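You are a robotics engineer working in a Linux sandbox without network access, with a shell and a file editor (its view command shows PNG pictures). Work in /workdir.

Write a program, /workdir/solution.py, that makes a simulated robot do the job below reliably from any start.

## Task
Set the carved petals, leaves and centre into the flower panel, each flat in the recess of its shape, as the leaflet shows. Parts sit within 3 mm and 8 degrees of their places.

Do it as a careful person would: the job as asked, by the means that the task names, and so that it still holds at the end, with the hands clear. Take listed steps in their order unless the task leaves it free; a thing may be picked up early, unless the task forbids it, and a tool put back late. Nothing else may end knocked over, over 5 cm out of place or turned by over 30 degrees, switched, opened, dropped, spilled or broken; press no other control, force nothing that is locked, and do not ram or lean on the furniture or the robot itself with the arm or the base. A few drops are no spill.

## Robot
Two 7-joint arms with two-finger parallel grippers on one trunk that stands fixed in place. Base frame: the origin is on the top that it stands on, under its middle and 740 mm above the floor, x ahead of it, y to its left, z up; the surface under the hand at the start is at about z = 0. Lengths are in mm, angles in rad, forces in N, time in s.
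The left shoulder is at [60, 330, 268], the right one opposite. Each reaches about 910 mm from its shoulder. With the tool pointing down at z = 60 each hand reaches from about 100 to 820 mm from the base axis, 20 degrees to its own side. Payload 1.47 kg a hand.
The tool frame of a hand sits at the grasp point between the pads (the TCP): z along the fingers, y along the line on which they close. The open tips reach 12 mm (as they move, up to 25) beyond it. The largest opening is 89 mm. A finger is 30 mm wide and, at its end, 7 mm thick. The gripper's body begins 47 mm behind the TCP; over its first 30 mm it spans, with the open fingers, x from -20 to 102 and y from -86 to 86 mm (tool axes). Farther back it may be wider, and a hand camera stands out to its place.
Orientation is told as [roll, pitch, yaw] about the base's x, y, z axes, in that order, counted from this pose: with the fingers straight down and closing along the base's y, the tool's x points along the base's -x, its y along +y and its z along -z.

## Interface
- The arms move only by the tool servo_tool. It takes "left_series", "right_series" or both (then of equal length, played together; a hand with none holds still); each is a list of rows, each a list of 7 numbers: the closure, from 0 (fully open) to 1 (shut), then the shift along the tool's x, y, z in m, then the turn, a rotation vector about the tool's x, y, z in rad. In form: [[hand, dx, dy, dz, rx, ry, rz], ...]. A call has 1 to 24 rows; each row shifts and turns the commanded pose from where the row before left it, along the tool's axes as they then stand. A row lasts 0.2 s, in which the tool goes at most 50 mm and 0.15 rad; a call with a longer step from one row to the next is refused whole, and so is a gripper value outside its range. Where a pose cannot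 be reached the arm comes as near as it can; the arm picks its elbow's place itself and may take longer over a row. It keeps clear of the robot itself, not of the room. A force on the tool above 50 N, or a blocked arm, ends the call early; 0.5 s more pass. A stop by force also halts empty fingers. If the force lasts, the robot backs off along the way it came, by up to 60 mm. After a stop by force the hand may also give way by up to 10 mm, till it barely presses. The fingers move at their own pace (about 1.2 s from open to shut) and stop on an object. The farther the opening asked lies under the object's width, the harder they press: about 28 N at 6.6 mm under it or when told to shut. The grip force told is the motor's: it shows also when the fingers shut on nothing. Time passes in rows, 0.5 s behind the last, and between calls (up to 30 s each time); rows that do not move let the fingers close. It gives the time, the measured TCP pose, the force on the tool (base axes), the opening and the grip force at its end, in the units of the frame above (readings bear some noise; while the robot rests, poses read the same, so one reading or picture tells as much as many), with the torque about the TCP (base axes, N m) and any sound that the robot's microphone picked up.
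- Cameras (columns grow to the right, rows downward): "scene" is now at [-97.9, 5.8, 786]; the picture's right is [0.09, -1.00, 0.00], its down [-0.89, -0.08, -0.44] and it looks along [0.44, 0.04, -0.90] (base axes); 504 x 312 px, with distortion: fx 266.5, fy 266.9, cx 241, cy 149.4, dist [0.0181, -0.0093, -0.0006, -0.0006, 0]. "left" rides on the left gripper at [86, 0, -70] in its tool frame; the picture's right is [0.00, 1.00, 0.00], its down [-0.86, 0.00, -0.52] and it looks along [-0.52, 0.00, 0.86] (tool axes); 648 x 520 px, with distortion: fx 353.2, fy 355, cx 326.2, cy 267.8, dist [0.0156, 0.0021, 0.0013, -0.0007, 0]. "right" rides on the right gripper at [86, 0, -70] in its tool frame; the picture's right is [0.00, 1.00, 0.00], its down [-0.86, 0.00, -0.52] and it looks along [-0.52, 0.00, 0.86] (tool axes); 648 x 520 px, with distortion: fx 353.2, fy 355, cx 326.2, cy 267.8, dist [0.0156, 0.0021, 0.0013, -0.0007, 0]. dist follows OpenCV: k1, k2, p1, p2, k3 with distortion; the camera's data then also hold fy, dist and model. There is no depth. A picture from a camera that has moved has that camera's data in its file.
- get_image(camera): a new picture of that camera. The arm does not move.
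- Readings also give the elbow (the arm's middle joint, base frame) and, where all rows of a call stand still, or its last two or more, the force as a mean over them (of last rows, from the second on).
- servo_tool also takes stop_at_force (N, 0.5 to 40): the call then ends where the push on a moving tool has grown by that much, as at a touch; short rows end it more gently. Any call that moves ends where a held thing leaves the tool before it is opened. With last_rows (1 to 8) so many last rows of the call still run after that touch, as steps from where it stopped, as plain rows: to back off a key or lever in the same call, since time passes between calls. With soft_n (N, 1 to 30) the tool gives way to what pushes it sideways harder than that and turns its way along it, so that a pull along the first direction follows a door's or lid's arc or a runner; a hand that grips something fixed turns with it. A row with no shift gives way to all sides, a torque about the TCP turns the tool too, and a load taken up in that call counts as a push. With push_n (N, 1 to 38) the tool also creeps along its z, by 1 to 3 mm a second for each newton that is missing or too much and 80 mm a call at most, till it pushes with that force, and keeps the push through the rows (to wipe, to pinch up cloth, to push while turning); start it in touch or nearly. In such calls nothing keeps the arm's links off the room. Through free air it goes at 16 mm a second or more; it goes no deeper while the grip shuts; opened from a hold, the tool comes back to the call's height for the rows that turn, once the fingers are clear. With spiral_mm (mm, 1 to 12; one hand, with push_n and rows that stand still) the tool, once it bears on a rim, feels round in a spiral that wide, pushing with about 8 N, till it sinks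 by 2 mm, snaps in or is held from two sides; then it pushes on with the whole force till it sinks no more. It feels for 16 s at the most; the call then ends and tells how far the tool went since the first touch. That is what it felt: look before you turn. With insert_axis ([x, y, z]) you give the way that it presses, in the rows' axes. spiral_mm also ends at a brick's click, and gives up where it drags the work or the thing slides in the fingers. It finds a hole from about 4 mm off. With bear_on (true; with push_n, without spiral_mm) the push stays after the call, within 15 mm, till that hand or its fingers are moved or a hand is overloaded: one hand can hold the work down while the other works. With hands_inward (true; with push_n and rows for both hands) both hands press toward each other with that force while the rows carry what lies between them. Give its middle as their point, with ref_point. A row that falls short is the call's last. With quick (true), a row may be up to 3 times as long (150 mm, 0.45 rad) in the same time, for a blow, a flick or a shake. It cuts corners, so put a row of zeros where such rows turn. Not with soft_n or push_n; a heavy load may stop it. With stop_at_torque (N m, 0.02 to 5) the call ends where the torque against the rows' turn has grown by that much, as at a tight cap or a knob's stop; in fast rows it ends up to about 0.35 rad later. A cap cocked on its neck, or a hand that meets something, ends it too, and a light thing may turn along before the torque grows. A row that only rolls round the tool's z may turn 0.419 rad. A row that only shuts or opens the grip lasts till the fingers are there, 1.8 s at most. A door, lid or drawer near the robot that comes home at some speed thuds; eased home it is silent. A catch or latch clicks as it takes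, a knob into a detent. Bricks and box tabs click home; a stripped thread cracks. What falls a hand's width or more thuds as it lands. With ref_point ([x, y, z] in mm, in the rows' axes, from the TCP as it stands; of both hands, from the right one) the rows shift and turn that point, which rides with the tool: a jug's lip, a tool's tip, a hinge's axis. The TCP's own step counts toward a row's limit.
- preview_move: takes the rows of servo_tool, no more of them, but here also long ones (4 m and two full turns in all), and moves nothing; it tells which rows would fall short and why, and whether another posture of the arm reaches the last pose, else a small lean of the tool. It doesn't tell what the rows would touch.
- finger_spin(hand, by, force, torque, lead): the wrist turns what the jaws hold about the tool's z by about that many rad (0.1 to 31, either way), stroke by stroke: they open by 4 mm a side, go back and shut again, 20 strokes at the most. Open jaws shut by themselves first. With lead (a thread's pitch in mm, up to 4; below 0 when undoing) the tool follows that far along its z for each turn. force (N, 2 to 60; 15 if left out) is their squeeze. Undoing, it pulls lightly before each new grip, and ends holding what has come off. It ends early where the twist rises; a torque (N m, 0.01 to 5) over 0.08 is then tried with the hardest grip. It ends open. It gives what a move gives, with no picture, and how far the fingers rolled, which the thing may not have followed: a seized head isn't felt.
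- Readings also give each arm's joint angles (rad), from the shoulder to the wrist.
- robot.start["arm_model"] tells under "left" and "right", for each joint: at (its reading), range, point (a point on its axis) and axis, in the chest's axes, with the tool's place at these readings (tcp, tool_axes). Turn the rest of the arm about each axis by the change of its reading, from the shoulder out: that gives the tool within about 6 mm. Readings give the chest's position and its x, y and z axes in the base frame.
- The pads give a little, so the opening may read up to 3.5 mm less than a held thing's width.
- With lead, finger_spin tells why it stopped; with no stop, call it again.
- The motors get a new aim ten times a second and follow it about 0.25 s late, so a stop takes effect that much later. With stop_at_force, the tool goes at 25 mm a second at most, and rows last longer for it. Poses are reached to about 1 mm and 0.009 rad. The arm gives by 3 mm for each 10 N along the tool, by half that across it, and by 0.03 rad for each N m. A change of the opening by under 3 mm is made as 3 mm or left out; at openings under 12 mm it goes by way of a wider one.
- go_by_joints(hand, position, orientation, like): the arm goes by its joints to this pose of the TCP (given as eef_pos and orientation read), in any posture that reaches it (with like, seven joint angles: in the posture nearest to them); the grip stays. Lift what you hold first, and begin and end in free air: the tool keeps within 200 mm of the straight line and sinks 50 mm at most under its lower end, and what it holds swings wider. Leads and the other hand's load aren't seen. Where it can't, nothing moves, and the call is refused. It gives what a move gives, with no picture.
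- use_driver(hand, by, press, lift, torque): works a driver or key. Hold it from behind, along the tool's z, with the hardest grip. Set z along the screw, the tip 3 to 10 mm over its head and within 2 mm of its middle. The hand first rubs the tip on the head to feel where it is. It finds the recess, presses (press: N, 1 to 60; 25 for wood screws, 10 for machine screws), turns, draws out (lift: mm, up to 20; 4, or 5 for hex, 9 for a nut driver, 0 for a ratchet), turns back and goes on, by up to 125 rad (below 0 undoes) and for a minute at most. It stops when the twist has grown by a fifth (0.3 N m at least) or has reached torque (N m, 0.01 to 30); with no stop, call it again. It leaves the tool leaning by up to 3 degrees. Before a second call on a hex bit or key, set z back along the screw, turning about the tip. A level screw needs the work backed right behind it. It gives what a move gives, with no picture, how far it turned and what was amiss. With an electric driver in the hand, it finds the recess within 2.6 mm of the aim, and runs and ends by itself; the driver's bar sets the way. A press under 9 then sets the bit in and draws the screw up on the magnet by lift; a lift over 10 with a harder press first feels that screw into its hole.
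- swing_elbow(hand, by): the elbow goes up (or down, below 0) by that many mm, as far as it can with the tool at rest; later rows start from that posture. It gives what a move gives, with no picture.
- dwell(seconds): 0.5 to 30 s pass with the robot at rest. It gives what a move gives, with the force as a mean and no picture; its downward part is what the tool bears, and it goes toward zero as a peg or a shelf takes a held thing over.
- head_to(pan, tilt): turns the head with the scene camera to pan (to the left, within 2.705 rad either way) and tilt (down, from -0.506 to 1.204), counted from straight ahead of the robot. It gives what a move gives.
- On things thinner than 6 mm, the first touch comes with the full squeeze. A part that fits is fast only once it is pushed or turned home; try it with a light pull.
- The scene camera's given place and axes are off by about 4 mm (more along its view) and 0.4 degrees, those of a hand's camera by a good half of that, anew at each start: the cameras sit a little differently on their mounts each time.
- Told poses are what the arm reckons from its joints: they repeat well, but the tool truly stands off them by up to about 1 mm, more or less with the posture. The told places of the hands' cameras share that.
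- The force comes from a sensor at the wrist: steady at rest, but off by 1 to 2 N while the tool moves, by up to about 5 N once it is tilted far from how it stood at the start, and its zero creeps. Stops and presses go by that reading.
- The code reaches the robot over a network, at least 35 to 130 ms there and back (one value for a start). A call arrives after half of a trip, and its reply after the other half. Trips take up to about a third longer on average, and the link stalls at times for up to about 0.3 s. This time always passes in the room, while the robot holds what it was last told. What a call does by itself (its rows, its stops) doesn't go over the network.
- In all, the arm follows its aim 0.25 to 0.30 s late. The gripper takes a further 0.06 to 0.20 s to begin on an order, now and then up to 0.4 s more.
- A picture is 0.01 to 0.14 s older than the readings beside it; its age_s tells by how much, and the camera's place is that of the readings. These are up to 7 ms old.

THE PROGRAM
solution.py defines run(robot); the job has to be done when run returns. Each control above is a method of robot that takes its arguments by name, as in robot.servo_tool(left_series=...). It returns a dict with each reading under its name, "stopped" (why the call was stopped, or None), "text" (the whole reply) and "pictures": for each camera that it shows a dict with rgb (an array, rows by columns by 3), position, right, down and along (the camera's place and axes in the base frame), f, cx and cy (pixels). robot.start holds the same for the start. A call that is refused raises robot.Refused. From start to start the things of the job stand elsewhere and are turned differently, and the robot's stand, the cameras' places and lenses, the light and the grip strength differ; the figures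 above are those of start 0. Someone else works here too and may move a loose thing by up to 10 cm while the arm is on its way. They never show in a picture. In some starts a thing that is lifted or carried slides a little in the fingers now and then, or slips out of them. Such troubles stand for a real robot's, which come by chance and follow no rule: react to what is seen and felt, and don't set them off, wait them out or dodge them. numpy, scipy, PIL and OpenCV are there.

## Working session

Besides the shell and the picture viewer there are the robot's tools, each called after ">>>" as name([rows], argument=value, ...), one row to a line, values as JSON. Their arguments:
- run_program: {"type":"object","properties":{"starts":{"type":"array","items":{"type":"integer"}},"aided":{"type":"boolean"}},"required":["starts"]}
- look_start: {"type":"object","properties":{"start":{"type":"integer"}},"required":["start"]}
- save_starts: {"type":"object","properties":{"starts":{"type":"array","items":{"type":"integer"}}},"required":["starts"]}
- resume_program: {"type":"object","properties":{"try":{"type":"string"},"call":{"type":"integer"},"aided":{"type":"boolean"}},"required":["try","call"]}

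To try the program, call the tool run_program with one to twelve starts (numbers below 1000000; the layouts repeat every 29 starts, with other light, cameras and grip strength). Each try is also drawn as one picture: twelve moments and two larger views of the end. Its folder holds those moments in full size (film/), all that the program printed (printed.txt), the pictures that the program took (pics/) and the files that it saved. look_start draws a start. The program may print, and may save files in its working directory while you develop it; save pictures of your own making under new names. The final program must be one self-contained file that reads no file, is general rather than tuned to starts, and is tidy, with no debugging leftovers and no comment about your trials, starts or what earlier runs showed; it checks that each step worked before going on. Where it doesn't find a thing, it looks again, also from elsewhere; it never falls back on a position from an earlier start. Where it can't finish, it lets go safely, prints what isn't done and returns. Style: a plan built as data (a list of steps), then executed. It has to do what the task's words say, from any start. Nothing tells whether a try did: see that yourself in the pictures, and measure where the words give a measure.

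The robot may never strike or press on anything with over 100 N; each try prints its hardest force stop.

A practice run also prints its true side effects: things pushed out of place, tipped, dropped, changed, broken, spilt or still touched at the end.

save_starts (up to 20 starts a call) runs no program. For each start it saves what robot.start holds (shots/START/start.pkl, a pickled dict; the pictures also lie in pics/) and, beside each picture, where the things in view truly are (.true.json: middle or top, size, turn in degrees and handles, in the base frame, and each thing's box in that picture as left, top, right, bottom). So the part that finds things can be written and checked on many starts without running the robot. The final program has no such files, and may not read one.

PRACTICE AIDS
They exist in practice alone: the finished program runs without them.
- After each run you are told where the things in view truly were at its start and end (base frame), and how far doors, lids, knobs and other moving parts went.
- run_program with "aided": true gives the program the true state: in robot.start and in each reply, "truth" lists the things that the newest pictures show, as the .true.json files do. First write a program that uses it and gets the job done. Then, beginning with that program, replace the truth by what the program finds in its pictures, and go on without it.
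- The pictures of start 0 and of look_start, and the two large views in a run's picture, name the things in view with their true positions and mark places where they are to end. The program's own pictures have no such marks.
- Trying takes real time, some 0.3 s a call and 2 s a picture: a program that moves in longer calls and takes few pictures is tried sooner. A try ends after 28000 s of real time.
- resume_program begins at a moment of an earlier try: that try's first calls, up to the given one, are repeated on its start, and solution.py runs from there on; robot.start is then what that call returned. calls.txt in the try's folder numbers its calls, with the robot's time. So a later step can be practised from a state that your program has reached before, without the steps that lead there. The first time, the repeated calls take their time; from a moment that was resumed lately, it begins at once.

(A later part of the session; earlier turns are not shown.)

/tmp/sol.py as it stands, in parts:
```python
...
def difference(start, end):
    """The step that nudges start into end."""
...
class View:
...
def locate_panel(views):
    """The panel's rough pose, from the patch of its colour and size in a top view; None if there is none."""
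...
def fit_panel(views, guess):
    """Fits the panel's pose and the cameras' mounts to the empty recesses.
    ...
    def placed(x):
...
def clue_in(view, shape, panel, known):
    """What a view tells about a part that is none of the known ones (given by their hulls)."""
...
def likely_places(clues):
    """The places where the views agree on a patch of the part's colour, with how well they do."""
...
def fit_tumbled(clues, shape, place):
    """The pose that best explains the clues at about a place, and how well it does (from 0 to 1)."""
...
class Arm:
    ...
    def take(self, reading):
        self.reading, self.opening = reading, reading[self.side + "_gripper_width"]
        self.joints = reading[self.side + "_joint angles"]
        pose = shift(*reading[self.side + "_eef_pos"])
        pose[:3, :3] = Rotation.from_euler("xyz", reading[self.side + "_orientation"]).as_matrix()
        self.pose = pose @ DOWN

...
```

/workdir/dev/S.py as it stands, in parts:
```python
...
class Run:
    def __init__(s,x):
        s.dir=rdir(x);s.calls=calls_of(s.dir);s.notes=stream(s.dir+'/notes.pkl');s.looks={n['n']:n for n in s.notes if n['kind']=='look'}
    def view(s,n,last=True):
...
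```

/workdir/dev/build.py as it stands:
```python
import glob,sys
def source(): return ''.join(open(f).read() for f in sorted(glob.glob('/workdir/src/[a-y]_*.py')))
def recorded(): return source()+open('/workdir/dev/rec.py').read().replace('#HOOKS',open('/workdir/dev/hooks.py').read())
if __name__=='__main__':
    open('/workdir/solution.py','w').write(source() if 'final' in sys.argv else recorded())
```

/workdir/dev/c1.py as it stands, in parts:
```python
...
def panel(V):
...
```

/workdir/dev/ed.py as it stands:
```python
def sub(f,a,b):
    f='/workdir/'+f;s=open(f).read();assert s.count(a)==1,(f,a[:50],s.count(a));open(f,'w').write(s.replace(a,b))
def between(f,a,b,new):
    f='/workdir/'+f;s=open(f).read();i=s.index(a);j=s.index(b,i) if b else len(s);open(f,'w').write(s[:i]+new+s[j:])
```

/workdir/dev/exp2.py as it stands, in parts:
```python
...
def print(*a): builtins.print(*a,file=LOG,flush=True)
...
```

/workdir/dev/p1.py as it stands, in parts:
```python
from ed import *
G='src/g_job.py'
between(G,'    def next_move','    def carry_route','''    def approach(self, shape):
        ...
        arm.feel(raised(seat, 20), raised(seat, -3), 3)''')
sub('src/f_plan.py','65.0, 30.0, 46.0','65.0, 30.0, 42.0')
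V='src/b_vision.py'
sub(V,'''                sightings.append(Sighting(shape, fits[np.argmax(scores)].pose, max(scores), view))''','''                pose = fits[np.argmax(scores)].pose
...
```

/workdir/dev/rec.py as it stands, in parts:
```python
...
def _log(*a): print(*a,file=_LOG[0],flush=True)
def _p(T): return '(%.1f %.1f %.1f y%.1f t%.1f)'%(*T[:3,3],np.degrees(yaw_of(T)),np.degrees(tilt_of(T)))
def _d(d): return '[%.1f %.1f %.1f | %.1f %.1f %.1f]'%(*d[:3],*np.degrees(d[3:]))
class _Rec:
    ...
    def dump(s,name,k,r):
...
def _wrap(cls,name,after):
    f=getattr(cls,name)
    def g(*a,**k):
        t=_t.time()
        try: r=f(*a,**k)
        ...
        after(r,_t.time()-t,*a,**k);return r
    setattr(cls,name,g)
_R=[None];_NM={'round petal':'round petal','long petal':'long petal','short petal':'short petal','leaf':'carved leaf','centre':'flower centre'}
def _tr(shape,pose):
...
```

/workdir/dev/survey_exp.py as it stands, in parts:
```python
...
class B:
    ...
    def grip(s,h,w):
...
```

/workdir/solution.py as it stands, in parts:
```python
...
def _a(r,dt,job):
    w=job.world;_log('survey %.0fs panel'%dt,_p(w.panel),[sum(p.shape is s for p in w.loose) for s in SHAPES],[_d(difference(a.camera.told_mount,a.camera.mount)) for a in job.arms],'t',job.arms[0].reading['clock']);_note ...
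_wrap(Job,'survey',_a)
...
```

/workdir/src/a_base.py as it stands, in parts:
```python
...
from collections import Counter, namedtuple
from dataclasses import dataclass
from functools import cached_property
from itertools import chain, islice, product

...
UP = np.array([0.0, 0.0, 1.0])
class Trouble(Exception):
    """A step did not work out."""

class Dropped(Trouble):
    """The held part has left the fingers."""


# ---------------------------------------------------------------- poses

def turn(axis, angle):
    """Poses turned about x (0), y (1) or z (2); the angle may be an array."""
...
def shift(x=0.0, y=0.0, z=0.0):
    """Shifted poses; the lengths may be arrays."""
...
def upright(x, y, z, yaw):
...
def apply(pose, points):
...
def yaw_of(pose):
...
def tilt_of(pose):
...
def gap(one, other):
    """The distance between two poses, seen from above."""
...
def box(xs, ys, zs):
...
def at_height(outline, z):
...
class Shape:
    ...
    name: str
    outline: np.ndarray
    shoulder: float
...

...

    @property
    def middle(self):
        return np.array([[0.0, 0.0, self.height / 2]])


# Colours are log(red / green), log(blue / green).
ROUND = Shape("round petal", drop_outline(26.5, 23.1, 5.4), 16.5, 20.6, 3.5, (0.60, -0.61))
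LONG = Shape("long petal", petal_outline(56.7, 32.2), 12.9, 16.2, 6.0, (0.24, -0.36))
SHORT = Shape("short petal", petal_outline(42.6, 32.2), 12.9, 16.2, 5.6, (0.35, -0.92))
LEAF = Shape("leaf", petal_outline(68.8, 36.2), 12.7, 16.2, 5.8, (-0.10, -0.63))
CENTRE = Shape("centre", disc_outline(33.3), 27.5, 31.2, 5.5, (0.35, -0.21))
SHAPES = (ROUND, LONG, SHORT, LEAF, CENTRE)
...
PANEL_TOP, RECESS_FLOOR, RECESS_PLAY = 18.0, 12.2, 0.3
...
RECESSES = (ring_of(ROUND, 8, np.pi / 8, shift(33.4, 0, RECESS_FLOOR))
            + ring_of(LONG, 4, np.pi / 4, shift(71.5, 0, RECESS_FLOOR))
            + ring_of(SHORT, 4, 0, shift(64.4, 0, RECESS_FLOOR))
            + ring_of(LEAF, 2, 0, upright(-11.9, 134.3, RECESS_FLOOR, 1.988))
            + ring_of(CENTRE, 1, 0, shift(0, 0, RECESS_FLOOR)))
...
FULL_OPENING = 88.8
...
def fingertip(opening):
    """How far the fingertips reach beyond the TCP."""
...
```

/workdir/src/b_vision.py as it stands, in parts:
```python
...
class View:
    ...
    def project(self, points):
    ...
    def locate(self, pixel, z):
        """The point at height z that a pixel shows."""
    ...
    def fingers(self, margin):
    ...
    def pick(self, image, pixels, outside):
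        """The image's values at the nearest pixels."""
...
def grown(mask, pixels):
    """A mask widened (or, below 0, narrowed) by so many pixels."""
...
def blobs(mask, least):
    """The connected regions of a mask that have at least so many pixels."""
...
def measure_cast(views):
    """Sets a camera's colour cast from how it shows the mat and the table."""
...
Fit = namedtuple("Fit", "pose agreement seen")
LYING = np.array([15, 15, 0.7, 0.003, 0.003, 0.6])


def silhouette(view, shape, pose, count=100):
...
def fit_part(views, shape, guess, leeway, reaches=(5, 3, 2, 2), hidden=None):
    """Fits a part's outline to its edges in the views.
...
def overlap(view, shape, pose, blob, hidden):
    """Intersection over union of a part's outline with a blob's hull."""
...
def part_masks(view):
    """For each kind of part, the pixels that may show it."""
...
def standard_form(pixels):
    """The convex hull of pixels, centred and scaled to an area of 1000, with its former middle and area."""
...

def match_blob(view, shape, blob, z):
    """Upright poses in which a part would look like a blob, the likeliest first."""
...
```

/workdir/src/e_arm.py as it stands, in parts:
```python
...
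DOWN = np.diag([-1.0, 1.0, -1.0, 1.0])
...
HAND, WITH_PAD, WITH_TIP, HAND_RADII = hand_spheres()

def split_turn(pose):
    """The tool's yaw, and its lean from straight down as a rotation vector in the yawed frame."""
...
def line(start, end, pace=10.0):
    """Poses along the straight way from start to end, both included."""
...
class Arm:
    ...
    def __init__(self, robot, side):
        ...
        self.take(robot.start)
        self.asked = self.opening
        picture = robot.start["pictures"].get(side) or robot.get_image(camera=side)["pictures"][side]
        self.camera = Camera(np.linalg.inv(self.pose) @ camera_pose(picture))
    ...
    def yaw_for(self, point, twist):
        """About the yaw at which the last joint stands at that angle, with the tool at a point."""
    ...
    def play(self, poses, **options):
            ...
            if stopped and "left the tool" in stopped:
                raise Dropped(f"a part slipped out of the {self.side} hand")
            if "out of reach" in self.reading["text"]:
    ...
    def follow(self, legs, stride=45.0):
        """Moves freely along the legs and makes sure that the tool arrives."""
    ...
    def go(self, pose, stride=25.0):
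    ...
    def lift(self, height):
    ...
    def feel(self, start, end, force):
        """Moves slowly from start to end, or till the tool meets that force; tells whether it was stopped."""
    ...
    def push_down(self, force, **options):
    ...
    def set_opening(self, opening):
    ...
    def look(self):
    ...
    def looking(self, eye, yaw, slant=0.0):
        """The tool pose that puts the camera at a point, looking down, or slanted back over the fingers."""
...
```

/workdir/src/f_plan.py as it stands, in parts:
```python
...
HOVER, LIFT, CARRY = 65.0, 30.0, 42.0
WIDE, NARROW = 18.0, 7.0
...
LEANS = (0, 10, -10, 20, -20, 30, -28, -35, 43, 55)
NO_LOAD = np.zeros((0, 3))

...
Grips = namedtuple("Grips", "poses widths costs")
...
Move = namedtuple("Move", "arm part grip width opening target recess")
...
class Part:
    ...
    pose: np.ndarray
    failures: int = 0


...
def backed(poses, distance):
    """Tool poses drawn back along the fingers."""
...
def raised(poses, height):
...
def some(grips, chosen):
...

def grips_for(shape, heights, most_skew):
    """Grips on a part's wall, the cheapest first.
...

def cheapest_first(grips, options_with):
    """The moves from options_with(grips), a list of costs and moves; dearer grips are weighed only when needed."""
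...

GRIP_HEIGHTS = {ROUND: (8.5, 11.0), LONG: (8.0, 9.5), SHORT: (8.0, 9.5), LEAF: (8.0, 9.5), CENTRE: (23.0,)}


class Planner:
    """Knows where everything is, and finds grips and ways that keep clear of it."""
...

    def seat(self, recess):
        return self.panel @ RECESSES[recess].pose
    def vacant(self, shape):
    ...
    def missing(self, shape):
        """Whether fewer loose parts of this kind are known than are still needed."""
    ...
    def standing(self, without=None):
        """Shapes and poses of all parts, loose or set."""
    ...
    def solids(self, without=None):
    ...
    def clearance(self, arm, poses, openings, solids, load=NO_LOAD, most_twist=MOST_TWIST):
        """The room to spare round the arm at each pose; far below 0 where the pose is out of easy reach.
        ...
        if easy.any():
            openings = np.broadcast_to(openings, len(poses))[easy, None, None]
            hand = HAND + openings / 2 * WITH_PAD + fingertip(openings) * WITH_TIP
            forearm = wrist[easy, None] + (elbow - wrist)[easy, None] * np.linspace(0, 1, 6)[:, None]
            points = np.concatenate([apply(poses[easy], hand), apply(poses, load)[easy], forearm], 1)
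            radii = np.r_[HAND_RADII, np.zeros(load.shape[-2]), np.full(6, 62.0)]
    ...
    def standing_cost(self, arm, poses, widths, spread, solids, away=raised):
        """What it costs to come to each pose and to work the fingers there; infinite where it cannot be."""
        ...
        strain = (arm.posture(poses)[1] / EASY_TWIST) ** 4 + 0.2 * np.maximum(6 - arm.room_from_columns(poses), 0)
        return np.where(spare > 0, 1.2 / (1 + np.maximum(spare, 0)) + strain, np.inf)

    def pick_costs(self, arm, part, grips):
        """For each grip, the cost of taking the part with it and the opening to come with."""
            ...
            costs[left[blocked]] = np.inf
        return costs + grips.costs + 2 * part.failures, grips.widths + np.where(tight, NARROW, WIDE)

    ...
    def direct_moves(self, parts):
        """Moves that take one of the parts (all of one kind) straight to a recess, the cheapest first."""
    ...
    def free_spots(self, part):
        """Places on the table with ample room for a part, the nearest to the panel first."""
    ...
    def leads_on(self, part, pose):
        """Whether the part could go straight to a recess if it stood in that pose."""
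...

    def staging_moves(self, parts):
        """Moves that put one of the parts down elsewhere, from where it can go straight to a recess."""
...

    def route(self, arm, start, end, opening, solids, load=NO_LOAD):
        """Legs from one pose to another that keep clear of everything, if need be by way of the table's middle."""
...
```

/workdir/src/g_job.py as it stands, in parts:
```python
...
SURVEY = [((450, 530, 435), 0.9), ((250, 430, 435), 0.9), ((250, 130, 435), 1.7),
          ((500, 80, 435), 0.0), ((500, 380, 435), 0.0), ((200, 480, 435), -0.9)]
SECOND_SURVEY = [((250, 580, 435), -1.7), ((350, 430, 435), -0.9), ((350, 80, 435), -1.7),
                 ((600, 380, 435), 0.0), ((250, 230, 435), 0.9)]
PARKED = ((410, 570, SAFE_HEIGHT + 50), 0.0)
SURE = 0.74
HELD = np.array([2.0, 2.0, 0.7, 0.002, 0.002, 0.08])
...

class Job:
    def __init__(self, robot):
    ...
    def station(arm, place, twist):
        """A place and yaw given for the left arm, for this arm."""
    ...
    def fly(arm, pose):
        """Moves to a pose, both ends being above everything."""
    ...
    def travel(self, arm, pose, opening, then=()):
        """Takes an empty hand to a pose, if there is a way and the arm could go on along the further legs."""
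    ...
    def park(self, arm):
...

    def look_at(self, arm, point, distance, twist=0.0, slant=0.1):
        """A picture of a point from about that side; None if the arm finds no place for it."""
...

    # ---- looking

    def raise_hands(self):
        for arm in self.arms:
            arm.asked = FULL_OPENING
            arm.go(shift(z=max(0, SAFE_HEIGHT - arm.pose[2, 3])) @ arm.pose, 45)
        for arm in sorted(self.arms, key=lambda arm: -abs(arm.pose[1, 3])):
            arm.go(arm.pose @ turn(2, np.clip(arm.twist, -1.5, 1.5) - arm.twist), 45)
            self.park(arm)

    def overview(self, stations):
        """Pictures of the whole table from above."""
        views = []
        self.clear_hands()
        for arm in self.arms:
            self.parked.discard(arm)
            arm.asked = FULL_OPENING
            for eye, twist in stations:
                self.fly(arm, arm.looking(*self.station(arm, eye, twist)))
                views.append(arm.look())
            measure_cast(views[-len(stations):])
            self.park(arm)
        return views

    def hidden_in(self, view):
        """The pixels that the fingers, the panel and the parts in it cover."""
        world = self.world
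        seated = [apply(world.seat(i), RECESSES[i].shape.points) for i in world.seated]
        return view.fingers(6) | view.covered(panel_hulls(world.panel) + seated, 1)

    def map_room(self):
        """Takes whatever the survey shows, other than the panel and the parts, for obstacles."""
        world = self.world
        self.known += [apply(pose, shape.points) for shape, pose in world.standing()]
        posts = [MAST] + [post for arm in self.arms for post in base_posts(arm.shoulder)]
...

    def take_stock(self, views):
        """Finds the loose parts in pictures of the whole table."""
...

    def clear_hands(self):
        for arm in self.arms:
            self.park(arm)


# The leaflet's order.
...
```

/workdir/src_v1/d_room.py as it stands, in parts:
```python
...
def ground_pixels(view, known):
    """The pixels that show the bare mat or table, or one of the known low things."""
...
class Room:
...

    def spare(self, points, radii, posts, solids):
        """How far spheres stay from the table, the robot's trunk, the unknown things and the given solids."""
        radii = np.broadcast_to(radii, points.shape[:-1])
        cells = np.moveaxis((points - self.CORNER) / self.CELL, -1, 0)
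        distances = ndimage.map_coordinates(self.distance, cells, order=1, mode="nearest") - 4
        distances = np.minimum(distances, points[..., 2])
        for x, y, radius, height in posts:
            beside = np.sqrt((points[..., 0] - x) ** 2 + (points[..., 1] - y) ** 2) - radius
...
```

View /workdir/dev/o.png

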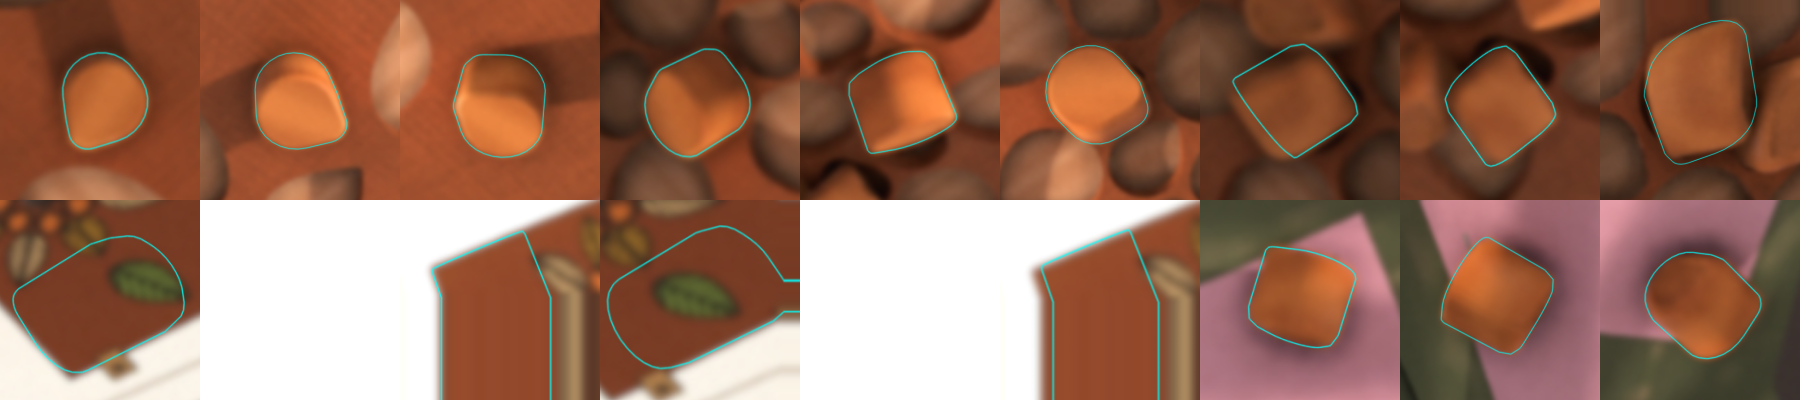

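```bash
cd /workdir/dev && cat > e_.py <<'EOF'
from ed import *
# ---- vision tidy
between('src/b_vision.py','def match_blob',None,'''def match_blob(view, shape, blob):
    """Upright poses on the table in which a part would look like a blob, the likeliest first."""
    form, middle, area = standard_form(cv2.findNonZero(grown(blob, 1).astype(np.uint8)))
    x, y, _ = view.locate(middle, shape.height / 2)
    scores, poses = [], []
    for yaw in np.arange(1 if shape is CENTRE else 24) * np.pi / 12:
        own_form, own_middle, own_area = standard_form(view.project(apply(upright(x, y, 0, yaw), shape.points)))
        scores.append(cv2.intersectConvexConvex(form, own_form)[0] * (0.55 < area / own_area < 1.7))
        poses.append(upright(*view.locate(2 * middle - own_middle, shape.height / 2)[:2], 0, yaw))
    scores = np.array(scores)
    peaks = np.flatnonzero((scores >= np.roll(scores, 1)) & (scores >= np.roll(scores, -1)) & (scores > 780))
    return [poses[i] for i in peaks[np.argsort(-scores[peaks])][:3]]


def on_table(shape, pose):
    """The nearest pose in which the part stands upright on the table."""
    return upright(*apply(pose, shape.middle)[0, :2], 0, 0.0 if shape is CENTRE else yaw_of(pose))


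Sighting = namedtuple("Sighting", "shape pose score")


def sight_parts(view, hidden):
    """The parts that a view shows standing on the table."""
    sightings = []
    for shape, mask in part_masks(view).items():
        for blob in blobs(mask & ~hidden, 120):
            fits = [fit_part([view], shape, pose, LYING, hidden=[hidden]) for pose in match_blob(view, shape, blob)]
            scores = [fit.agreement * overlap(view, shape, fit.pose, grown(blob, 1), hidden) * (fit.seen > 0.5)
                      for fit in fits]
            if max(scores, default=0) > SURE:
                sightings.append(Sighting(shape, on_table(shape, fits[np.argmax(scores)].pose), max(scores)))
    return sightings
''')
sub('src/b_vision.py','''LYING = np.array([15, 15, 0.7, 0.003, 0.003, 0.6])
''','''LYING = np.array([15, 15, 0.7, 0.003, 0.003, 0.6])
SURE = 0.74
''')
# ---- room
sub('src/d_room.py','''    def spare(self, points''','''    def free_around(self, points):
        """How far points are from the unknown things."""
        cells = np.moveaxis((points - self.CORNER) / self.CELL, -1, 0)
        return ndimage.map_coordinates(self.distance, cells, order=1, mode="nearest") - 4

    def spare(self, points''')
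sub('src/d_room.py','''        cells = np.moveaxis((points - self.CORNER) / self.CELL, -1, 0)
        distances = ndimage.map_coordinates(self.distance, cells, order=1, mode="nearest") - 4
        distances = np.minimum(distances, points[..., 2])
''','''        distances = np.minimum(self.free_around(points), points[..., 2])
''')
# ---- arm
sub('src/e_arm.py','''def split_turn(pose):''','''def hand_points(poses, openings):
    """The middles of the hand's spheres at each pose."""
    openings = np.reshape(openings, (-1, 1, 1))
    return apply(poses, HAND + openings / 2 * WITH_PAD + fingertip(openings) * WITH_TIP)


def split_turn(pose):''')
sub('src/e_arm.py','''    @property
    def askew(self):''','''    @property
    def holding(self):
        """Whether something keeps the fingers from closing as far as they are told to."""
        return self.opening > self.asked + 5

    @property
    def askew(self):''')
# ---- planner
f='src/f_plan.py'
sub(f,'''NO_LOAD =''','''RIGHTING_LEANS = (0, 20, 35, 45, 55, 65, -20, -35)
GRIP_HEIGHTS = {ROUND: (8.5, 11.0), LONG: (8.0, 9.5), SHORT: (8.0, 9.5), LEAF: (8.0, 9.5), CENTRE: (23.0,)}
NO_LOAD =''')
sub(f,'''    failures: int = 0
''','''
    @property
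    def middle(self):
        return apply(self.pose, self.shape.middle)[0]

    @property
    def toppled(self):
        """Whether it lies otherwise than upright on the table."""
        return tilt_of(self.pose) > 0.01 or self.pose[2, 3] > 0.01
''')
between(f,'def grips_for','def cheapest_first','''def stances_from_above(heights):
    """Ways for the fingers' ends to meet an upright part's wall, with their costs.

    They differ in the lean about the closing direction, the place along the ends and the height.
    """
    leans, alongs, levels = box(np.radians(LEANS), (0, 5, -5, 9, -9, 13, -13), heights).T
    leans, alongs, levels = (column[abs(alongs + 5 * np.sign(leans)) <= 10] for column in (leans, alongs, levels))
    return (shift(z=levels) @ turn(1, leans) @ DOWN @ shift(-alongs),
            1.5 * abs(leans) + (alongs / 12) ** 2 * np.cos(2 * leans) + 0.25 * (levels - heights[0]))


def stances_from_all_sides(height):
    """Ways for the fingers' ends to reach past the point of a part's wall at that height, with their costs."""
    leans, alongs, depths = box(np.arange(24) * np.pi / 12, (0, 5, -5, 9, -9), (5.0, 2.0)).T
    return shift(z=height) @ turn(1, leans) @ DOWN @ shift(-alongs, 0, depths), (alongs / 12) ** 2 + 0.2 * (5 - depths)


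def grips_for(shape, stances, stance_costs, most_skew):
    """Grips on a part's wall in each stance and closing direction, the cheapest first.

    The skew is the angle between the closing direction and the line through both contacts.
    """
    found = []
    for closing in np.arange(24) * np.pi / 12:
        outline = shape.outline @ turn(2, closing)[:2, :2]
        near, far = (outline[side * outline[:, 1] > (side * outline[:, 1]).max() - 0.15].mean(0) for side in (1, -1))
        width, skew = np.ptp(outline[:, 1]), abs(np.arctan((near[0] - far[0]) / (near[1] - far[1])))
        if skew > most_skew or width > FULL_OPENING - WIDE:
            continue
        middle = (near[0] + far[0]) / 2, (outline[:, 1].max() + outline[:, 1].min()) / 2
        poses = turn(2, closing) @ shift(*middle) @ backed(stances, fingertip(width))
        costs = stance_costs + 3 * skew + 0.06 * (width - np.ptp(shape.outline[:, 1]))
        found.append((poses, np.full(len(costs), width), costs))
    grips = Grips(*map(np.concatenate, zip(*found)))
    return some(grips, np.argsort(grips.costs, kind="stable"))


''')
between(f,'GRIP_HEIGHTS = {ROUND: (8.5, 11.0), LONG: (8.0, 9.5), SHORT: (8.0, 9.5), LEAF: (8.0, 9.5), CENTRE: (23.0,)}\n\n\nclass','    def seat(self','''def few_each(moves, count):
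    """The first few moves of each arm with each part."""
    tries = Counter()
    for move in moves:
        tries[move.arm, move.part] += 1
        if tries[move.arm, move.part] <= count:
            yield move


class Planner:
    """Knows where everything is, and finds grips and ways that keep clear of it."""

    def __init__(self, arms):
        self.arms = arms
        self.panel = self.room = None
        self.loose, self.seated, self.mishaps, self.remembered = [], set(), [], {}
        self.exact, self.rough, self.all_round = {}, {}, {}
        for shape in SHAPES:
            self.exact[shape] = grips_for(shape, *stances_from_above(GRIP_HEIGHTS[shape]), 0.25)
            self.rough[shape] = grips_for(shape, *stances_from_above((shape.shoulder - 8, shape.shoulder - 5)), 0.75)
            self.all_round[shape] = grips_for(shape, *stances_from_all_sides(0.6 * shape.shoulder), 0.75)

    def avoid(self, arm):
        """Makes poses like the arm's present one dearer from now on."""
        self.mishaps.append((arm, arm.pose))
        self.remembered.clear()

''')
sub(f,'''            openings = np.broadcast_to(openings, len(poses))[easy, None, None]
            hand = HAND + openings / 2 * WITH_PAD + fingertip(openings) * WITH_TIP
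''','''            hand = hand_points(poses[easy], np.broadcast_to(openings, len(poses))[easy])
''')
sub(f,'np.concatenate([apply(poses[easy], hand), apply','np.concatenate([hand, apply')
sub(f,'''        return np.where(spare > 0, 1.2''','''        for failed in (pose for other, pose in self.mishaps if other is arm):
            strain += 3 * ((gap(poses, failed) < 15) & ((poses[:, :3, :3] * failed[:3, :3]).sum((1, 2)) > 2.8))
        return np.where(spare > 0, 1.2''')
sub(f,'costs + grips.costs + 2 * part.failures,','costs + grips.costs,')
between(f,'    def staging_moves','    def route(','''    def placings(self, move):
        """The move with its target shifted to free spots and turned to suit the arm, and the part's next move."""
        part = move.part
        for spot in self.free_spots(part):
            targets = spot @ turn(2, np.arange(12) * np.pi / 6) @ move.target
            costs = self.standing_cost(move.arm, targets @ move.grip, np.full(12, move.width), WIDE,
                                       self.solids(part), backed)
            targets = targets[np.argsort(costs)[:np.isfinite(costs).sum()]]
            fitting = (target for target in targets if part.toppled or self.leads_on(part, target))
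            yield from (move._replace(target=target) for target in islice(fitting, 1))

    def staging_moves(self, parts):
        """Moves that stand one of the parts elsewhere; their targets are yet to be placed."""

        def options_with(grips):
            options = []
            for part, arm in product(parts, self.arms):
                costs, openings = self.pick_costs(arm, part, grips)
                options += [(costs[g], Move(arm, part, grips.poses[g], grips.widths[g], openings[g], np.eye(4), None))
                            for g in np.argsort(costs)[:3] if np.isfinite(costs[g])]
            return options

        return cheapest_first(self.rough[parts[0].shape], options_with)

    def righting_moves(self, part):
        """Moves that put a toppled part down as nearly upright as can be; their targets are yet to be placed."""
        grips, options = self.all_round[part.shape], []
        grips = some(grips, tilt_of(part.pose @ grips.poses @ DOWN) < 1.0)
        for arm in self.arms:
            costs, openings = self.pick_costs(arm, part, grips)
            costs += 1.5 * tilt_of(part.pose @ grips.poses @ DOWN)
            for g, lean in product(np.flatnonzero(np.isfinite(costs)), np.radians(RIGHTING_LEANS)):
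                rest = turn(1, lean) @ DOWN @ np.linalg.inv(grips.poses[g])
                rest = shift(*-apply(rest, part.shape.middle)[0, :2], -apply(rest, part.shape.points)[:, 2].min()) @ rest
                if (hand_points(rest @ grips.poses[g], grips.widths[g])[..., 2] > HAND_RADII + 0.5).all():
                    options.append((costs[g] + 4 * tilt_of(rest) + 1.5 * abs(lean),
                                    Move(arm, part, grips.poses[g], grips.widths[g], openings[g], rest, None)))
        return [move for _, move in sorted(options, key=lambda option: option[0])]

    def moves(self, shape):
        """The moves worth trying with the loose parts of this kind, the best first; toppled ones go before all."""
        parts = [part for part in self.loose if part.shape is shape]
        for part in (part for part in parts if part.toppled):
            for move in few_each(self.righting_moves(part), 20):
                yield from islice(self.placings(move), 2)
        parts = [part for part in parts if not part.toppled]
        if parts:
            yield from few_each(self.direct_moves(parts), 5)
            for move in few_each(self.staging_moves(parts), 6):
                yield from islice(self.placings(move), 2)

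    def pressing_poses(self, arm, recess):
        """Poses in which shut fingers touch the top of a seated part, the best first."""
        yaws = np.arange(12) * np.pi / 6
        poses = backed(self.seat(recess) @ upright(0, 0, RECESSES[recess].shape.height, yaws) @ DOWN, fingertip(0))
        costs = self.standing_cost(arm, raised(poses, 5), np.zeros(12), 0, self.solids()) + 2 * abs(np.sin(yaws))
        return poses[np.argsort(costs)[:np.isfinite(costs).sum()]]

''')
# ---- job
f='src/g_job.py'
between(f,'SURE = 0.74','class Job','''# Close looks at a place: the last joint's angle and the camera's slant.
SIDES = ((-1.8, 0.6), (0.0, 0.2), (1.8, 0.6))
HELD = np.array([2.0, 2.0, 0.7, 0.002, 0.002, 0.08])
SUNK_WITHIN, FLUSH_WITHIN = 2.6, 2.4


''')
between(f,'    def look_at','    def raise_hands','''    def clear_hands(self):
        for arm in self.arms:
            self.park(arm)

''')
between(f,'    def overview','    def hidden_in','''    # ---- looking

    def look_at(self, arm, point, distance, twist, slant):
        """A picture of a point from about that side; None if the arm finds no place for it."""
        for farther, aside in product((0, 60, 120), (0, 0.4, -0.4, 0.8, -0.8)):
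            yaw = arm.yaw_for(point, twist + aside)
            back = turn(2, yaw)[:3, :3] @ [-np.sin(slant), 0, np.cos(slant)]
            pose = arm.looking(point + (distance + farther) * back, yaw, slant)
            if (self.world.clearance(arm, pose[None], FULL_OPENING, self.world.solids()) > 5
                    and self.travel(arm, pose, FULL_OPENING)):
                return arm.look()
        return None

    def views_of(self, point, distance, count=3):
        """Pictures of a point from several sides."""
        arms = sorted(self.arms, key=lambda arm: abs(np.linalg.norm(point - arm.shoulder) - 470))
        views = (self.look_at(arm, point, distance, *side) for arm in arms for side in SIDES)
        return list(islice(filter(None, views), count))

    def overview(self, stations):
        """Pictures of the whole table from above."""
        views = []
        self.clear_hands()
        for arm in self.arms:
            self.parked.discard(arm)
            arm.asked = FULL_OPENING
            for eye, twist in stations:
                self.fly(arm, arm.looking(*self.station(arm, eye, twist)))
                views.append(arm.look())
            measure_cast(views[-len(stations):])
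            self.park(arm)
        return views

''')
between(f,'    def take_stock',None,'''    def take_stock(self):
        """Finds the loose parts and the obstacles in the survey's pictures."""
        world = self.world
        sightings = [seen for view in self.views for seen in sight_parts(view, self.hidden_in(view))]
        world.loose, self.known = [], []
        for seen in sorted(sightings, key=lambda seen: -seen.score):
            if world.missing(seen.shape) and all(gap(seen.pose, part.pose) > 20 for part in world.loose):
                world.loose.append(Part(seen.shape, seen.pose))
        self.map_room()

    def find_panel(self):
        """Finds the panel, and from close pictures of it where the cameras truly sit; tells whether it did."""
        world, rough = self.world, locate_panel(self.views)
        if rough is None:
            return False
        above = [view for view in self.views if gap(view.pose, rough) < 370]
        world.panel, _ = fit_panel(above, rough)
        self.take_stock()
        close = self.views_of(world.panel[:3, 3] + PANEL_TOP * UP, 200, 6)
        self.views += close
        world.panel, agreement = fit_panel(above + close, world.panel)
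        return agreement > 0.55

    def survey(self):
        """Finds the panel, the parts and the obstacles."""
        found = False
        for stations in (SURVEY, SECOND_SURVEY):
            self.views += self.overview(stations)
            found = found or self.find_panel()
            if found:
                self.take_stock()
                if not any(self.world.missing(shape) for shape in SHAPES):
                    return
        if not found:
            raise Trouble("the flower panel is not to be seen")

    def add(self, part):
        """Notes a further loose part; the room may have taken it for an obstacle."""
        self.world.loose.append(part)
        if self.world.room.free_around(part.middle[None]) < 0:
            self.map_room()

    def note(self, view):
        """Brings the upright loose parts up to date with a picture."""
        world, hidden = self.world, self.hidden_in(view)
        sightings = sorted(sight_parts(view, hidden), key=lambda seen: -seen.score)
        bare = ground_pixels(view, []) & ~hidden
        for part in [part for part in world.loose if not part.toppled]:
            near = [seen for seen in sightings if seen.shape is part.shape and gap(seen.pose, part.pose) < 15]
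            pixels = view.project(apply(part.pose, 0.6 * part.shape.points + 0.4 * part.shape.middle))
            if near and (np.linalg.norm(view.eye - part.middle) < 300 or gap(near[0].pose, part.pose) > 5):
                part.pose = near[0].pose
            elif not near and view.pick(bare, pixels, False).mean() > 0.5:
                world.loose.remove(part)
        for seen in sightings:
            close_by = np.linalg.norm(view.eye - seen.pose[:3, 3]) < 400
            if close_by and world.missing(seen.shape) and all(gap(seen.pose, part.pose) > 20 for part in world.loose):
                self.add(Part(seen.shape, seen.pose))

    def clues(self, views, shape):
        known = [apply(pose, kind.points) for kind, pose in self.world.standing()]
        return [clue_in(view, shape, self.world.panel, known) for view in views]

    def inspect(self, shape, place):
        """Looks closely at a place for a part of this kind and notes how it lies; tells whether it is there."""
        clues = self.clues(self.views_of(place, 170), shape)
        places, _ = likely_places(clues)
        distances = np.linalg.norm(places - place, axis=1)
        if len(clues) < 2 or distances.min(initial=np.inf) > 40:
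            return False
        pose, quality = fit_tumbled(clues, shape, places[distances.argmin()])
        if quality < (0.55 if self.world.room.free_around(apply(pose, shape.middle)) > 0 else 0.8):
            return False
        self.add(Part(shape, on_table(shape, pose) if tilt_of(pose) < 0.15 and pose[2, 3] < 4 else pose))
        return True

    def search(self, shape, point=None):
        """Finds a further part of this kind: round a point first, then on the whole table."""
        for stations in ([None] if point is not None else []) + [SURVEY, SECOND_SURVEY]:
            views = self.overview(stations) if stations else self.views_of(point, 280)
            places, strengths = likely_places(self.clues(views, shape))
            strengths += 0.4 * (self.world.room.free_around(places) > 0)
            if any(self.inspect(shape, place) for place in places[np.argsort(-strengths)][:3]):
                return
        raise Trouble(f"no {shape.name} is to be seen within reach")

    def find_again(self, part, point):
        """Forgets where a part was, and looks for it from that point on."""
        if part in self.world.loose:
            self.world.loose.remove(part)
        if self.world.missing(part.shape):
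            self.search(part.shape, np.r_[point[:2], PANEL_TOP])

    def review(self):
        """Makes sure that every recess shows its part."""
        world = self.world
        views = self.views_of(world.panel[:3, 3] + PANEL_TOP * UP, 280)
        for shape in SHAPES:
            clues = [clue_in(view, shape, world.panel, []) for view in views]
            for i in [i for i in world.seated if RECESSES[i].shape is shape]:
                top = apply(world.seat(i), at_height(shape.outline / 2, shape.height))
                if sum(view.pick(likeness, view.project(top), 0).sum() for view, _, likeness in clues) < 0:
                    world.seated.remove(i)
        if len(world.seated) < len(RECESSES):
            raise Trouble("not every recess shows its part")

    # ---- handling one part

    def approach(self, shape):
        """Chooses a move for a part of this kind and takes the hand above that part; None if there is none."""
        for arm in self.arms:
            if arm.askew:
                self.park(arm)
        for move in self.world.moves(shape):
            grasp = move.part.pose @ move.grip
            hover, deep, lifted = (backed(grasp, distance) for distance in (HOVER, -4, LIFT))
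            carry = self.carry_route(move, lifted, np.linalg.inv(move.grip), move.target)
            if carry and self.travel(move.arm, hover, move.opening, [
                    line(hover, deep), line(deep, lifted), *carry, line(carry[-1][-1], move.target @ move.grip)]):
                return move
        return None

    def confirm(self, move):
        """Whether the part is seen to stand where the move expects it, or so near that the grip still fits."""
        part, shape, planned, view = move.part, move.part.shape, move.part.pose, move.arm.look()
        self.note(view)
        fit = fit_part([view], shape, part.pose, LYING, hidden=[self.hidden_in(view)])
        if part not in self.world.loose or fit.agreement < 0.65:
            self.find_again(part, part.middle)
            return False
        part.pose = on_table(shape, fit.pose)
        moved = np.linalg.norm(apply(part.pose, shape.points) - apply(planned, shape.points), axis=1).max()
        cost, opening = self.world.pick_costs(move.arm, part, Grips(move.grip[None], np.array([move.width]), 0))
        return moved < 1.5 or (moved < 8 and np.isfinite(cost[0]) and opening[0] >= move.opening)

    def carry_route(self, move, start, held, target):
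        points = move.part.shape.points
        end = raised(target, CARRY - apply(target, points)[:, 2].min()) @ np.linalg.inv(held)
        return self.world.route(move.arm, start, end, move.width, self.world.solids(move.part), apply(held, points[::3]))

    def carry(self, move, held, target):
        legs = self.carry_route(move, move.arm.pose, held, target)
        if not legs:
            raise Trouble(f"there is no way to carry the {move.part.shape.name}")
        move.arm.follow(legs, 30)

    def pick_up(self, move, away=backed):
        """Grasps and lifts the part; gives its pose in the tool's frame."""
        arm, part = move.arm, move.part
        pose = part.pose @ move.grip
        arm.go(away(pose, 24))
        if arm.feel(away(pose, 24), pose, 6):
            raise Trouble(f"the fingers met something beside a {part.shape.name}")
        arm.set_opening(move.width - 12)
        if abs(arm.opening - move.width + 0.5) > (7 if part.toppled else 3.5):
            raise Trouble(f"the fingers did not close on the {part.shape.name}")
        held = np.linalg.inv(arm.pose) @ part.pose
        held[1, 3] = np.linalg.inv(move.grip)[1, 3]
        arm.go(away(arm.pose, LIFT))
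        return held

    @staticmethod
    def check_hold(move, held):
        """The held part's pose in the tool's frame, as the hand's camera shows it if it shows it clearly."""
        view = move.arm.look()
        expected = view.tool @ held
        fit = fit_part([view], move.part.shape, expected, HELD, (6, 4, 3, 2, 2))
        pose = raised(fit.pose, expected[2, 3] - fit.pose[2, 3]) if fit.agreement > 0.5 else expected
        return np.linalg.inv(view.tool) @ pose

    def put_down(self, move, held, target):
        """Puts the held part on the table and takes the hand away."""
        arm, pose = move.arm, target @ np.linalg.inv(held)
        self.carry(move, held, target)
        arm.go(raised(pose, 14))
        arm.feel(raised(pose, 14), raised(pose, -4), 3)
        arm.set_opening(move.opening if target is move.part.pose else move.width + WIDE)
        arm.go(backed(arm.pose, HOVER))
        move.part.pose = target

    def insert(self, move, held):
        """Lowers the held part into its recess, feeling for it if need be; tells whether it sank in."""
        arm, seat = move.arm, move.target @ np.linalg.inv(held)
        self.carry(move, held, move.target)
        arm.go(raised(seat, 20))
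        arm.feel(raised(seat, 20), raised(seat, -3), 3)
        for options in ({}, {"spiral_mm": 3}):
            if arm.pose[2, 3] - seat[2, 3] > SUNK_WITHIN:
                arm.push_down(6, **options)
        sunk = arm.pose[2, 3] - seat[2, 3] < SUNK_WITHIN
        if sunk:
            arm.set_opening(move.width + NARROW)
        else:
            self.world.avoid(arm)
        arm.lift(CARRY if sunk else CARRY - PANEL_TOP)
        return sunk

    def press_home(self, move):
        """Presses on the inserted part with shut fingers; tells whether its top lies as low as it should."""
        for arm in sorted(self.arms, key=lambda arm: arm is not move.arm):
            for pose in self.world.pressing_poses(arm, move.recess)[:3]:
                above = raised(pose, 22)
                if self.travel(arm, above, 0, [line(above, pose)]):
                    arm.set_opening(0)
                    arm.feel(raised(pose, 12), raised(pose, -5), 4)
                    height = arm.pose[2, 3] - pose[2, 3]
                    arm.go(raised(pose, 35))
                    return height < FLUSH_WITHIN
        return True

    def take_out(self, move):
        """Takes a part that sits badly out of its recess, and puts it back where it stood."""
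        former, move.part.pose = move.part.pose, move.target
        self.world.seated.remove(move.recess)
        self.world.loose.append(move.part)
        if not self.travel(move.arm, raised(move.target @ move.grip, CARRY), move.width + NARROW):
            raise Trouble(f"there is no way back to the {move.part.shape.name}")
        held = self.pick_up(move, raised)
        self.world.avoid(move.arm)
        move.part.pose = former
        self.put_down(move, held, former)

    def carry_out(self, move):
        """Takes the part to its target, or else back to where it stood."""
        part, held = move.part, self.pick_up(move)
        if move.recess is None:
            self.put_down(move, held, move.target)
        elif not self.insert(move, self.check_hold(move, held)):
            self.put_down(move, held, part.pose)
        else:
            self.world.loose.remove(part)
            self.world.seated.add(move.recess)
            if not self.press_home(move):
                self.take_out(move)

    @staticmethod
    def let_go(arm, opening):
        """Frees a hand after a mishap; what it still holds is first lowered till it stands."""
        if arm.holding:
            arm.feel(arm.pose, raised(arm.pose, -arm.pose[2, 3]), 3)
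        arm.set_opening(opening)
        arm.go(raised(backed(arm.pose, LIFT), LIFT))

    def attempt(self, shape):
        """Makes one move with a part of this kind, or one search for such a part."""
        move = self.approach(shape)
        if move is None:
            self.search(shape)
        elif move.part.toppled or self.confirm(move):
            toppled = move.part.toppled
            try:
                self.carry_out(move)
            except Trouble:
                point = (move.arm.pose @ np.linalg.inv(move.grip))[:3, 3]
                self.world.avoid(move.arm)
                self.let_go(move.arm, move.opening)
                self.find_again(move.part, point)
            else:
                if toppled:
                    self.find_again(move.part, move.part.middle)

    def set_part(self, shape):
        """Sets one part of this kind."""
        wanted, troubles = len(self.world.vacant(shape)) - 1, []
        for _ in range(20):
            try:
                self.attempt(shape)
            except Trouble as trouble:
                troubles.append(trouble)
                if len(troubles) == 3:
                    raise
                self.clear_hands()
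            if len(self.world.vacant(shape)) <= wanted:
                return
        raise Trouble(f"a {shape.name} would not go into its recess")

    def give_up(self, trouble):
        """Tells what is not done, and leaves the hands empty and clear as far as they can be moved."""
        left = Counter(recess.shape.name for i, recess in enumerate(RECESSES) if i not in self.world.seated)
        print(f"Not done: {trouble}. Still to be set:", ", ".join(f"{n} x {name}" for name, n in left.items()) or "nothing")
        for arm in self.arms:
            with suppress(Trouble):
                if arm.holding:
                    self.let_go(arm, arm.opening + WIDE)
                self.park(arm)


# The parts are set in the leaflet's order, which is that of RECESSES.
PLAN = ([(Job.raise_hands,), (Job.survey,)]
        + [(Job.set_part, recess.shape) for recess in RECESSES]
        + [(Job.review,), (Job.clear_hands,)])


def run(robot):
    job = Job(robot)
    try:
        for step, *arguments in PLAN:
            step(job, *arguments)
    except Trouble as trouble:
        job.give_up(trouble)
''')
sub('src/a_base.py','from dataclasses','from contextlib import suppress\nfrom dataclasses')
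sub('src/a_base.py','import chain, islice','import islice')
sub('src/a_base.py','''

class Dropped(Trouble):
    """The held part has left the fingers."""
''','')
sub('src/e_arm.py','''                raise Dropped(f"a part''','''                self.asked = self.opening
                raise Trouble(f"a part''')
EOF
python e_.py && python - <<'EOF'
from S import *
R=Run('019_start5')
for i in (94,95,96): r=R.calls[i][2];print(R.calls[i][0],r.get('right_gripper_width'),r.get('right_grasp_force'),r.get('stopped'))
EOF
```

```text
get_image None None None
servo_tool 13.9 0.0 stopped in row 16 (right hand): the held thing left the tool; the commanded pose is now the measured one
preview_move None None None
```

```bash
cd /workdir/dev && python - <<'EOF'
from ed import *
sub('src/e_arm.py','''                self.asked = self.opening
                raise Trouble(f"a part''','''                raise Trouble(f"a part''')
sub('dev/rec.py','''    f=getattr(cls,name)
''','''    f=getattr(cls,name);st=isinstance(cls.__dict__[name],staticmethod)
''')
sub('dev/rec.py','''    setattr(cls,name,g)''','''    g.__name__=name;setattr(cls,name,staticmethod(g) if st else g)''')
EOF
cat > hooks.py <<'EOF'
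_NOTES=[None];_ST={}
def _note(**k):
    if _NOTES[0] is None: _NOTES[0]=open('notes.pkl','wb')
    _pk.dump(dict(k,n=_R[0].n),_NOTES[0]);_NOTES[0].flush()
def _state(w): return dict(panel=w.panel,seated=set(w.seated),loose=[(p.shape.name,p.pose) for p in w.loose])
def _a(r,dt,job):
    w=job.world;_log('survey %.0fs panel'%dt,_p(w.panel),[sum(p.shape is s for p in w.loose) for s in SHAPES],len(job.views),[_d(difference(a.camera.told_mount,a.camera.mount)) for a in job.arms],'t',job.arms[0].reading['clock']);_note(kind='survey',filled=np.packbits(w.room.filled),**_state(w))
_wrap(Job,'survey',_a)
def _a(m,dt,job,shape):
    if m is None: _log('   NO MOVE',shape.name,'(%.0fs)'%dt,[_p(p.pose) for p in job.world.loose if p.shape is shape]);_note(kind='nomove',shape=shape.name,**_state(job.world));return
    a=m.arm;y,l=split_turn(m.part.pose@m.grip);j=a.reading[a.side+'_joint angles']
    _log('#%d t%.0f MOVE %s %s %s -> %s w%.1f o%.0f lean %s/%.0f twist %.2f j3 %.2f (%.0fs)'%(_R[0].n,a.reading['clock'],a.side,shape.name,_p(m.part.pose),m.recess if m.recess is not None else _p(m.target),m.width,m.opening,np.degrees(l[:2]).round(),np.degrees(split_turn(m.target@m.grip)[1][1]),a.twist,j[2],dt))
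_wrap(Job,'approach',_a)
_fp=fit_part
def fit_part(*a,**k):
    _ST['fit']=f=_fp(*a,**k);return f
_fpan=fit_panel
def fit_panel(*a):
    r=_fpan(*a);_log('   panel fit',len(a[0]),'%.2f'%r[1]);return r
_ft=fit_tumbled
def fit_tumbled(c,s,p):
    r=_ft(c,s,p);_log('   STRAY',len(c),p,_p(r[0]),'q %.2f'%r[1],_tr(s,r[0]).replace('tilt','true'));_note(kind='stray',shape=s.name,place=p,pose=r[0],q=r[1],count=len(c));return r
_wrap(Job,'confirm',lambda r,dt,job,m:_log('   seen' if r else '   NOT SEEN','a%.2f'%_ST['fit'].agreement,_tr(m.part.shape,m.part.pose)))
def _a(h,dt,m,held):
    T=m.arm.pose;_log('   hold a%.2f'%_ST['fit'].agreement,_d(difference(T@held,T@h)),'w',m.arm.opening,_tr(m.part.shape,T@h));_note(kind='hold',shape=m.part.shape.name,prior=held,held=h,target=m.target)
_wrap(Job,'check_hold',_a)
def _a(r,dt,arm,*a,**k): _ST['felt']=arm.pose;_ST['end']=a[1] if len(a)>1 else None;_ST['spiral']='spiral_mm' in k
_wrap(Arm,'feel',_a);_wrap(Arm,'push_down',_a)
def _a(r,dt,job,m,held):
    a=m.arm;_note(kind='in',ok=r,tool=_ST['felt'],held=held,target=m.target,shape=m.part.shape.name,side=a.side,recess=m.recess);_log('   in' if r else '   NOT IN','t%.0f'%a.reading['clock'],_d(difference(m.target,_ST['felt']@held)),'SPIRAL' if _ST['spiral'] else '');_ST['end']=None
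_wrap(Job,'insert',_a)
def _a(r,dt,job,m):
    h=np.nan if _ST['end'] is None else _ST['felt'][2,3]-_ST['end'][2,3]-5
    if _R[0].start.get('truth'): m.arm.look()
    _log('   press' if r else '   UNSEATED','%s h %.1f'%(m.part.shape.name,h),_tr(m.part.shape,m.target));_note(kind='done',h=h,shape=m.part.shape.name,target=m.target,recess=m.recess,seated=set(job.world.seated),panel=job.world.panel)
_wrap(Job,'press_home',_a)
_wrap(Job,'pick_up',lambda h,dt,job,m,*a:_note(kind='grasp',held=h,pose=m.part.pose,grip=m.grip,shape=m.part.shape.name))
for _n in('carry_out','set_part','review','attempt'): _wrap(Job,_n,lambda *a:None)
_wrap(Job,'search',lambda r,dt,job,shape,pt=None:_log('   SEARCH done',pt,'(%.0fs)'%dt))
_wrap(Job,'clues',lambda r,dt,job,views,shape:_note(kind='clues',shape=shape.name,count=len(views),**_state(job.world)))
_wrap(Arm,'look',lambda v,dt,arm:_note(kind='look',side=arm.side,told=arm.camera.told_mount,mount=arm.camera.mount,cast=arm.camera.cast,opening=arm.opening))
PLAN=[(getattr(Job,s[0].__name__),*s[1:]) for s in PLAN]
EOF
cat > sm.py <<'EOF'
# anomalies of runs: python sm.py 019 [lines]
import sys,glob,re
for d in sorted(glob.glob(f'/workdir/runs/{sys.argv[1]}*')):
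    L=open(d+'/log.txt').read().split('\n');out=[];last=None
    for l in L:
        if 'MOVE' in l: last=l
        t=re.search(r'tilt (\d+)',l);e=re.search(r'truth-est \[([^\]]*)\]',l);a=re.search(r' a(0\.\d+)',l)
        big=e and max(abs(float(x)) for x in e.group(1).split())>2.8 and 'leaf' not in (last or '') and 'centre' not in (last or '')
        if re.search('TROUBLE in (?!set_part|carry_out)|SEARCH|NOT IN|NO MOVE|Error|heard|STRAY|DROP|UNSEAT|REFUSED|h nan',l) or (t and int(t.group(1))>3) or big or ('survey' in l and '[8, 4, 4, 2, 1] 18' not in l) or (a and float(a.group(1))<.7):
            if last and last is not l: out.append(last[:last.find(' twist')])
            last=None;out.append(l[:170])
    T=re.findall(r' t(\d+) ',' '.join(L))
    print('==',d[14:],'in',sum(l.startswith('   press') for l in L),'spirals',sum('SPIRAL' in l for l in L),'previews',sum('PREVIEW' in l for l in L),'moves',sum(' MOVE' in l for l in L),'t',T[-1] if T else '')
    if out: print('\n'.join(out[:int(sys.argv[2]) if len(sys.argv)>2 else 14]))
EOF
python build.py && python -c "import S" && python -m pyflakes /tmp/sol.py 2>&1 | head
```

```text
python3.13: No module named pyflakes
```

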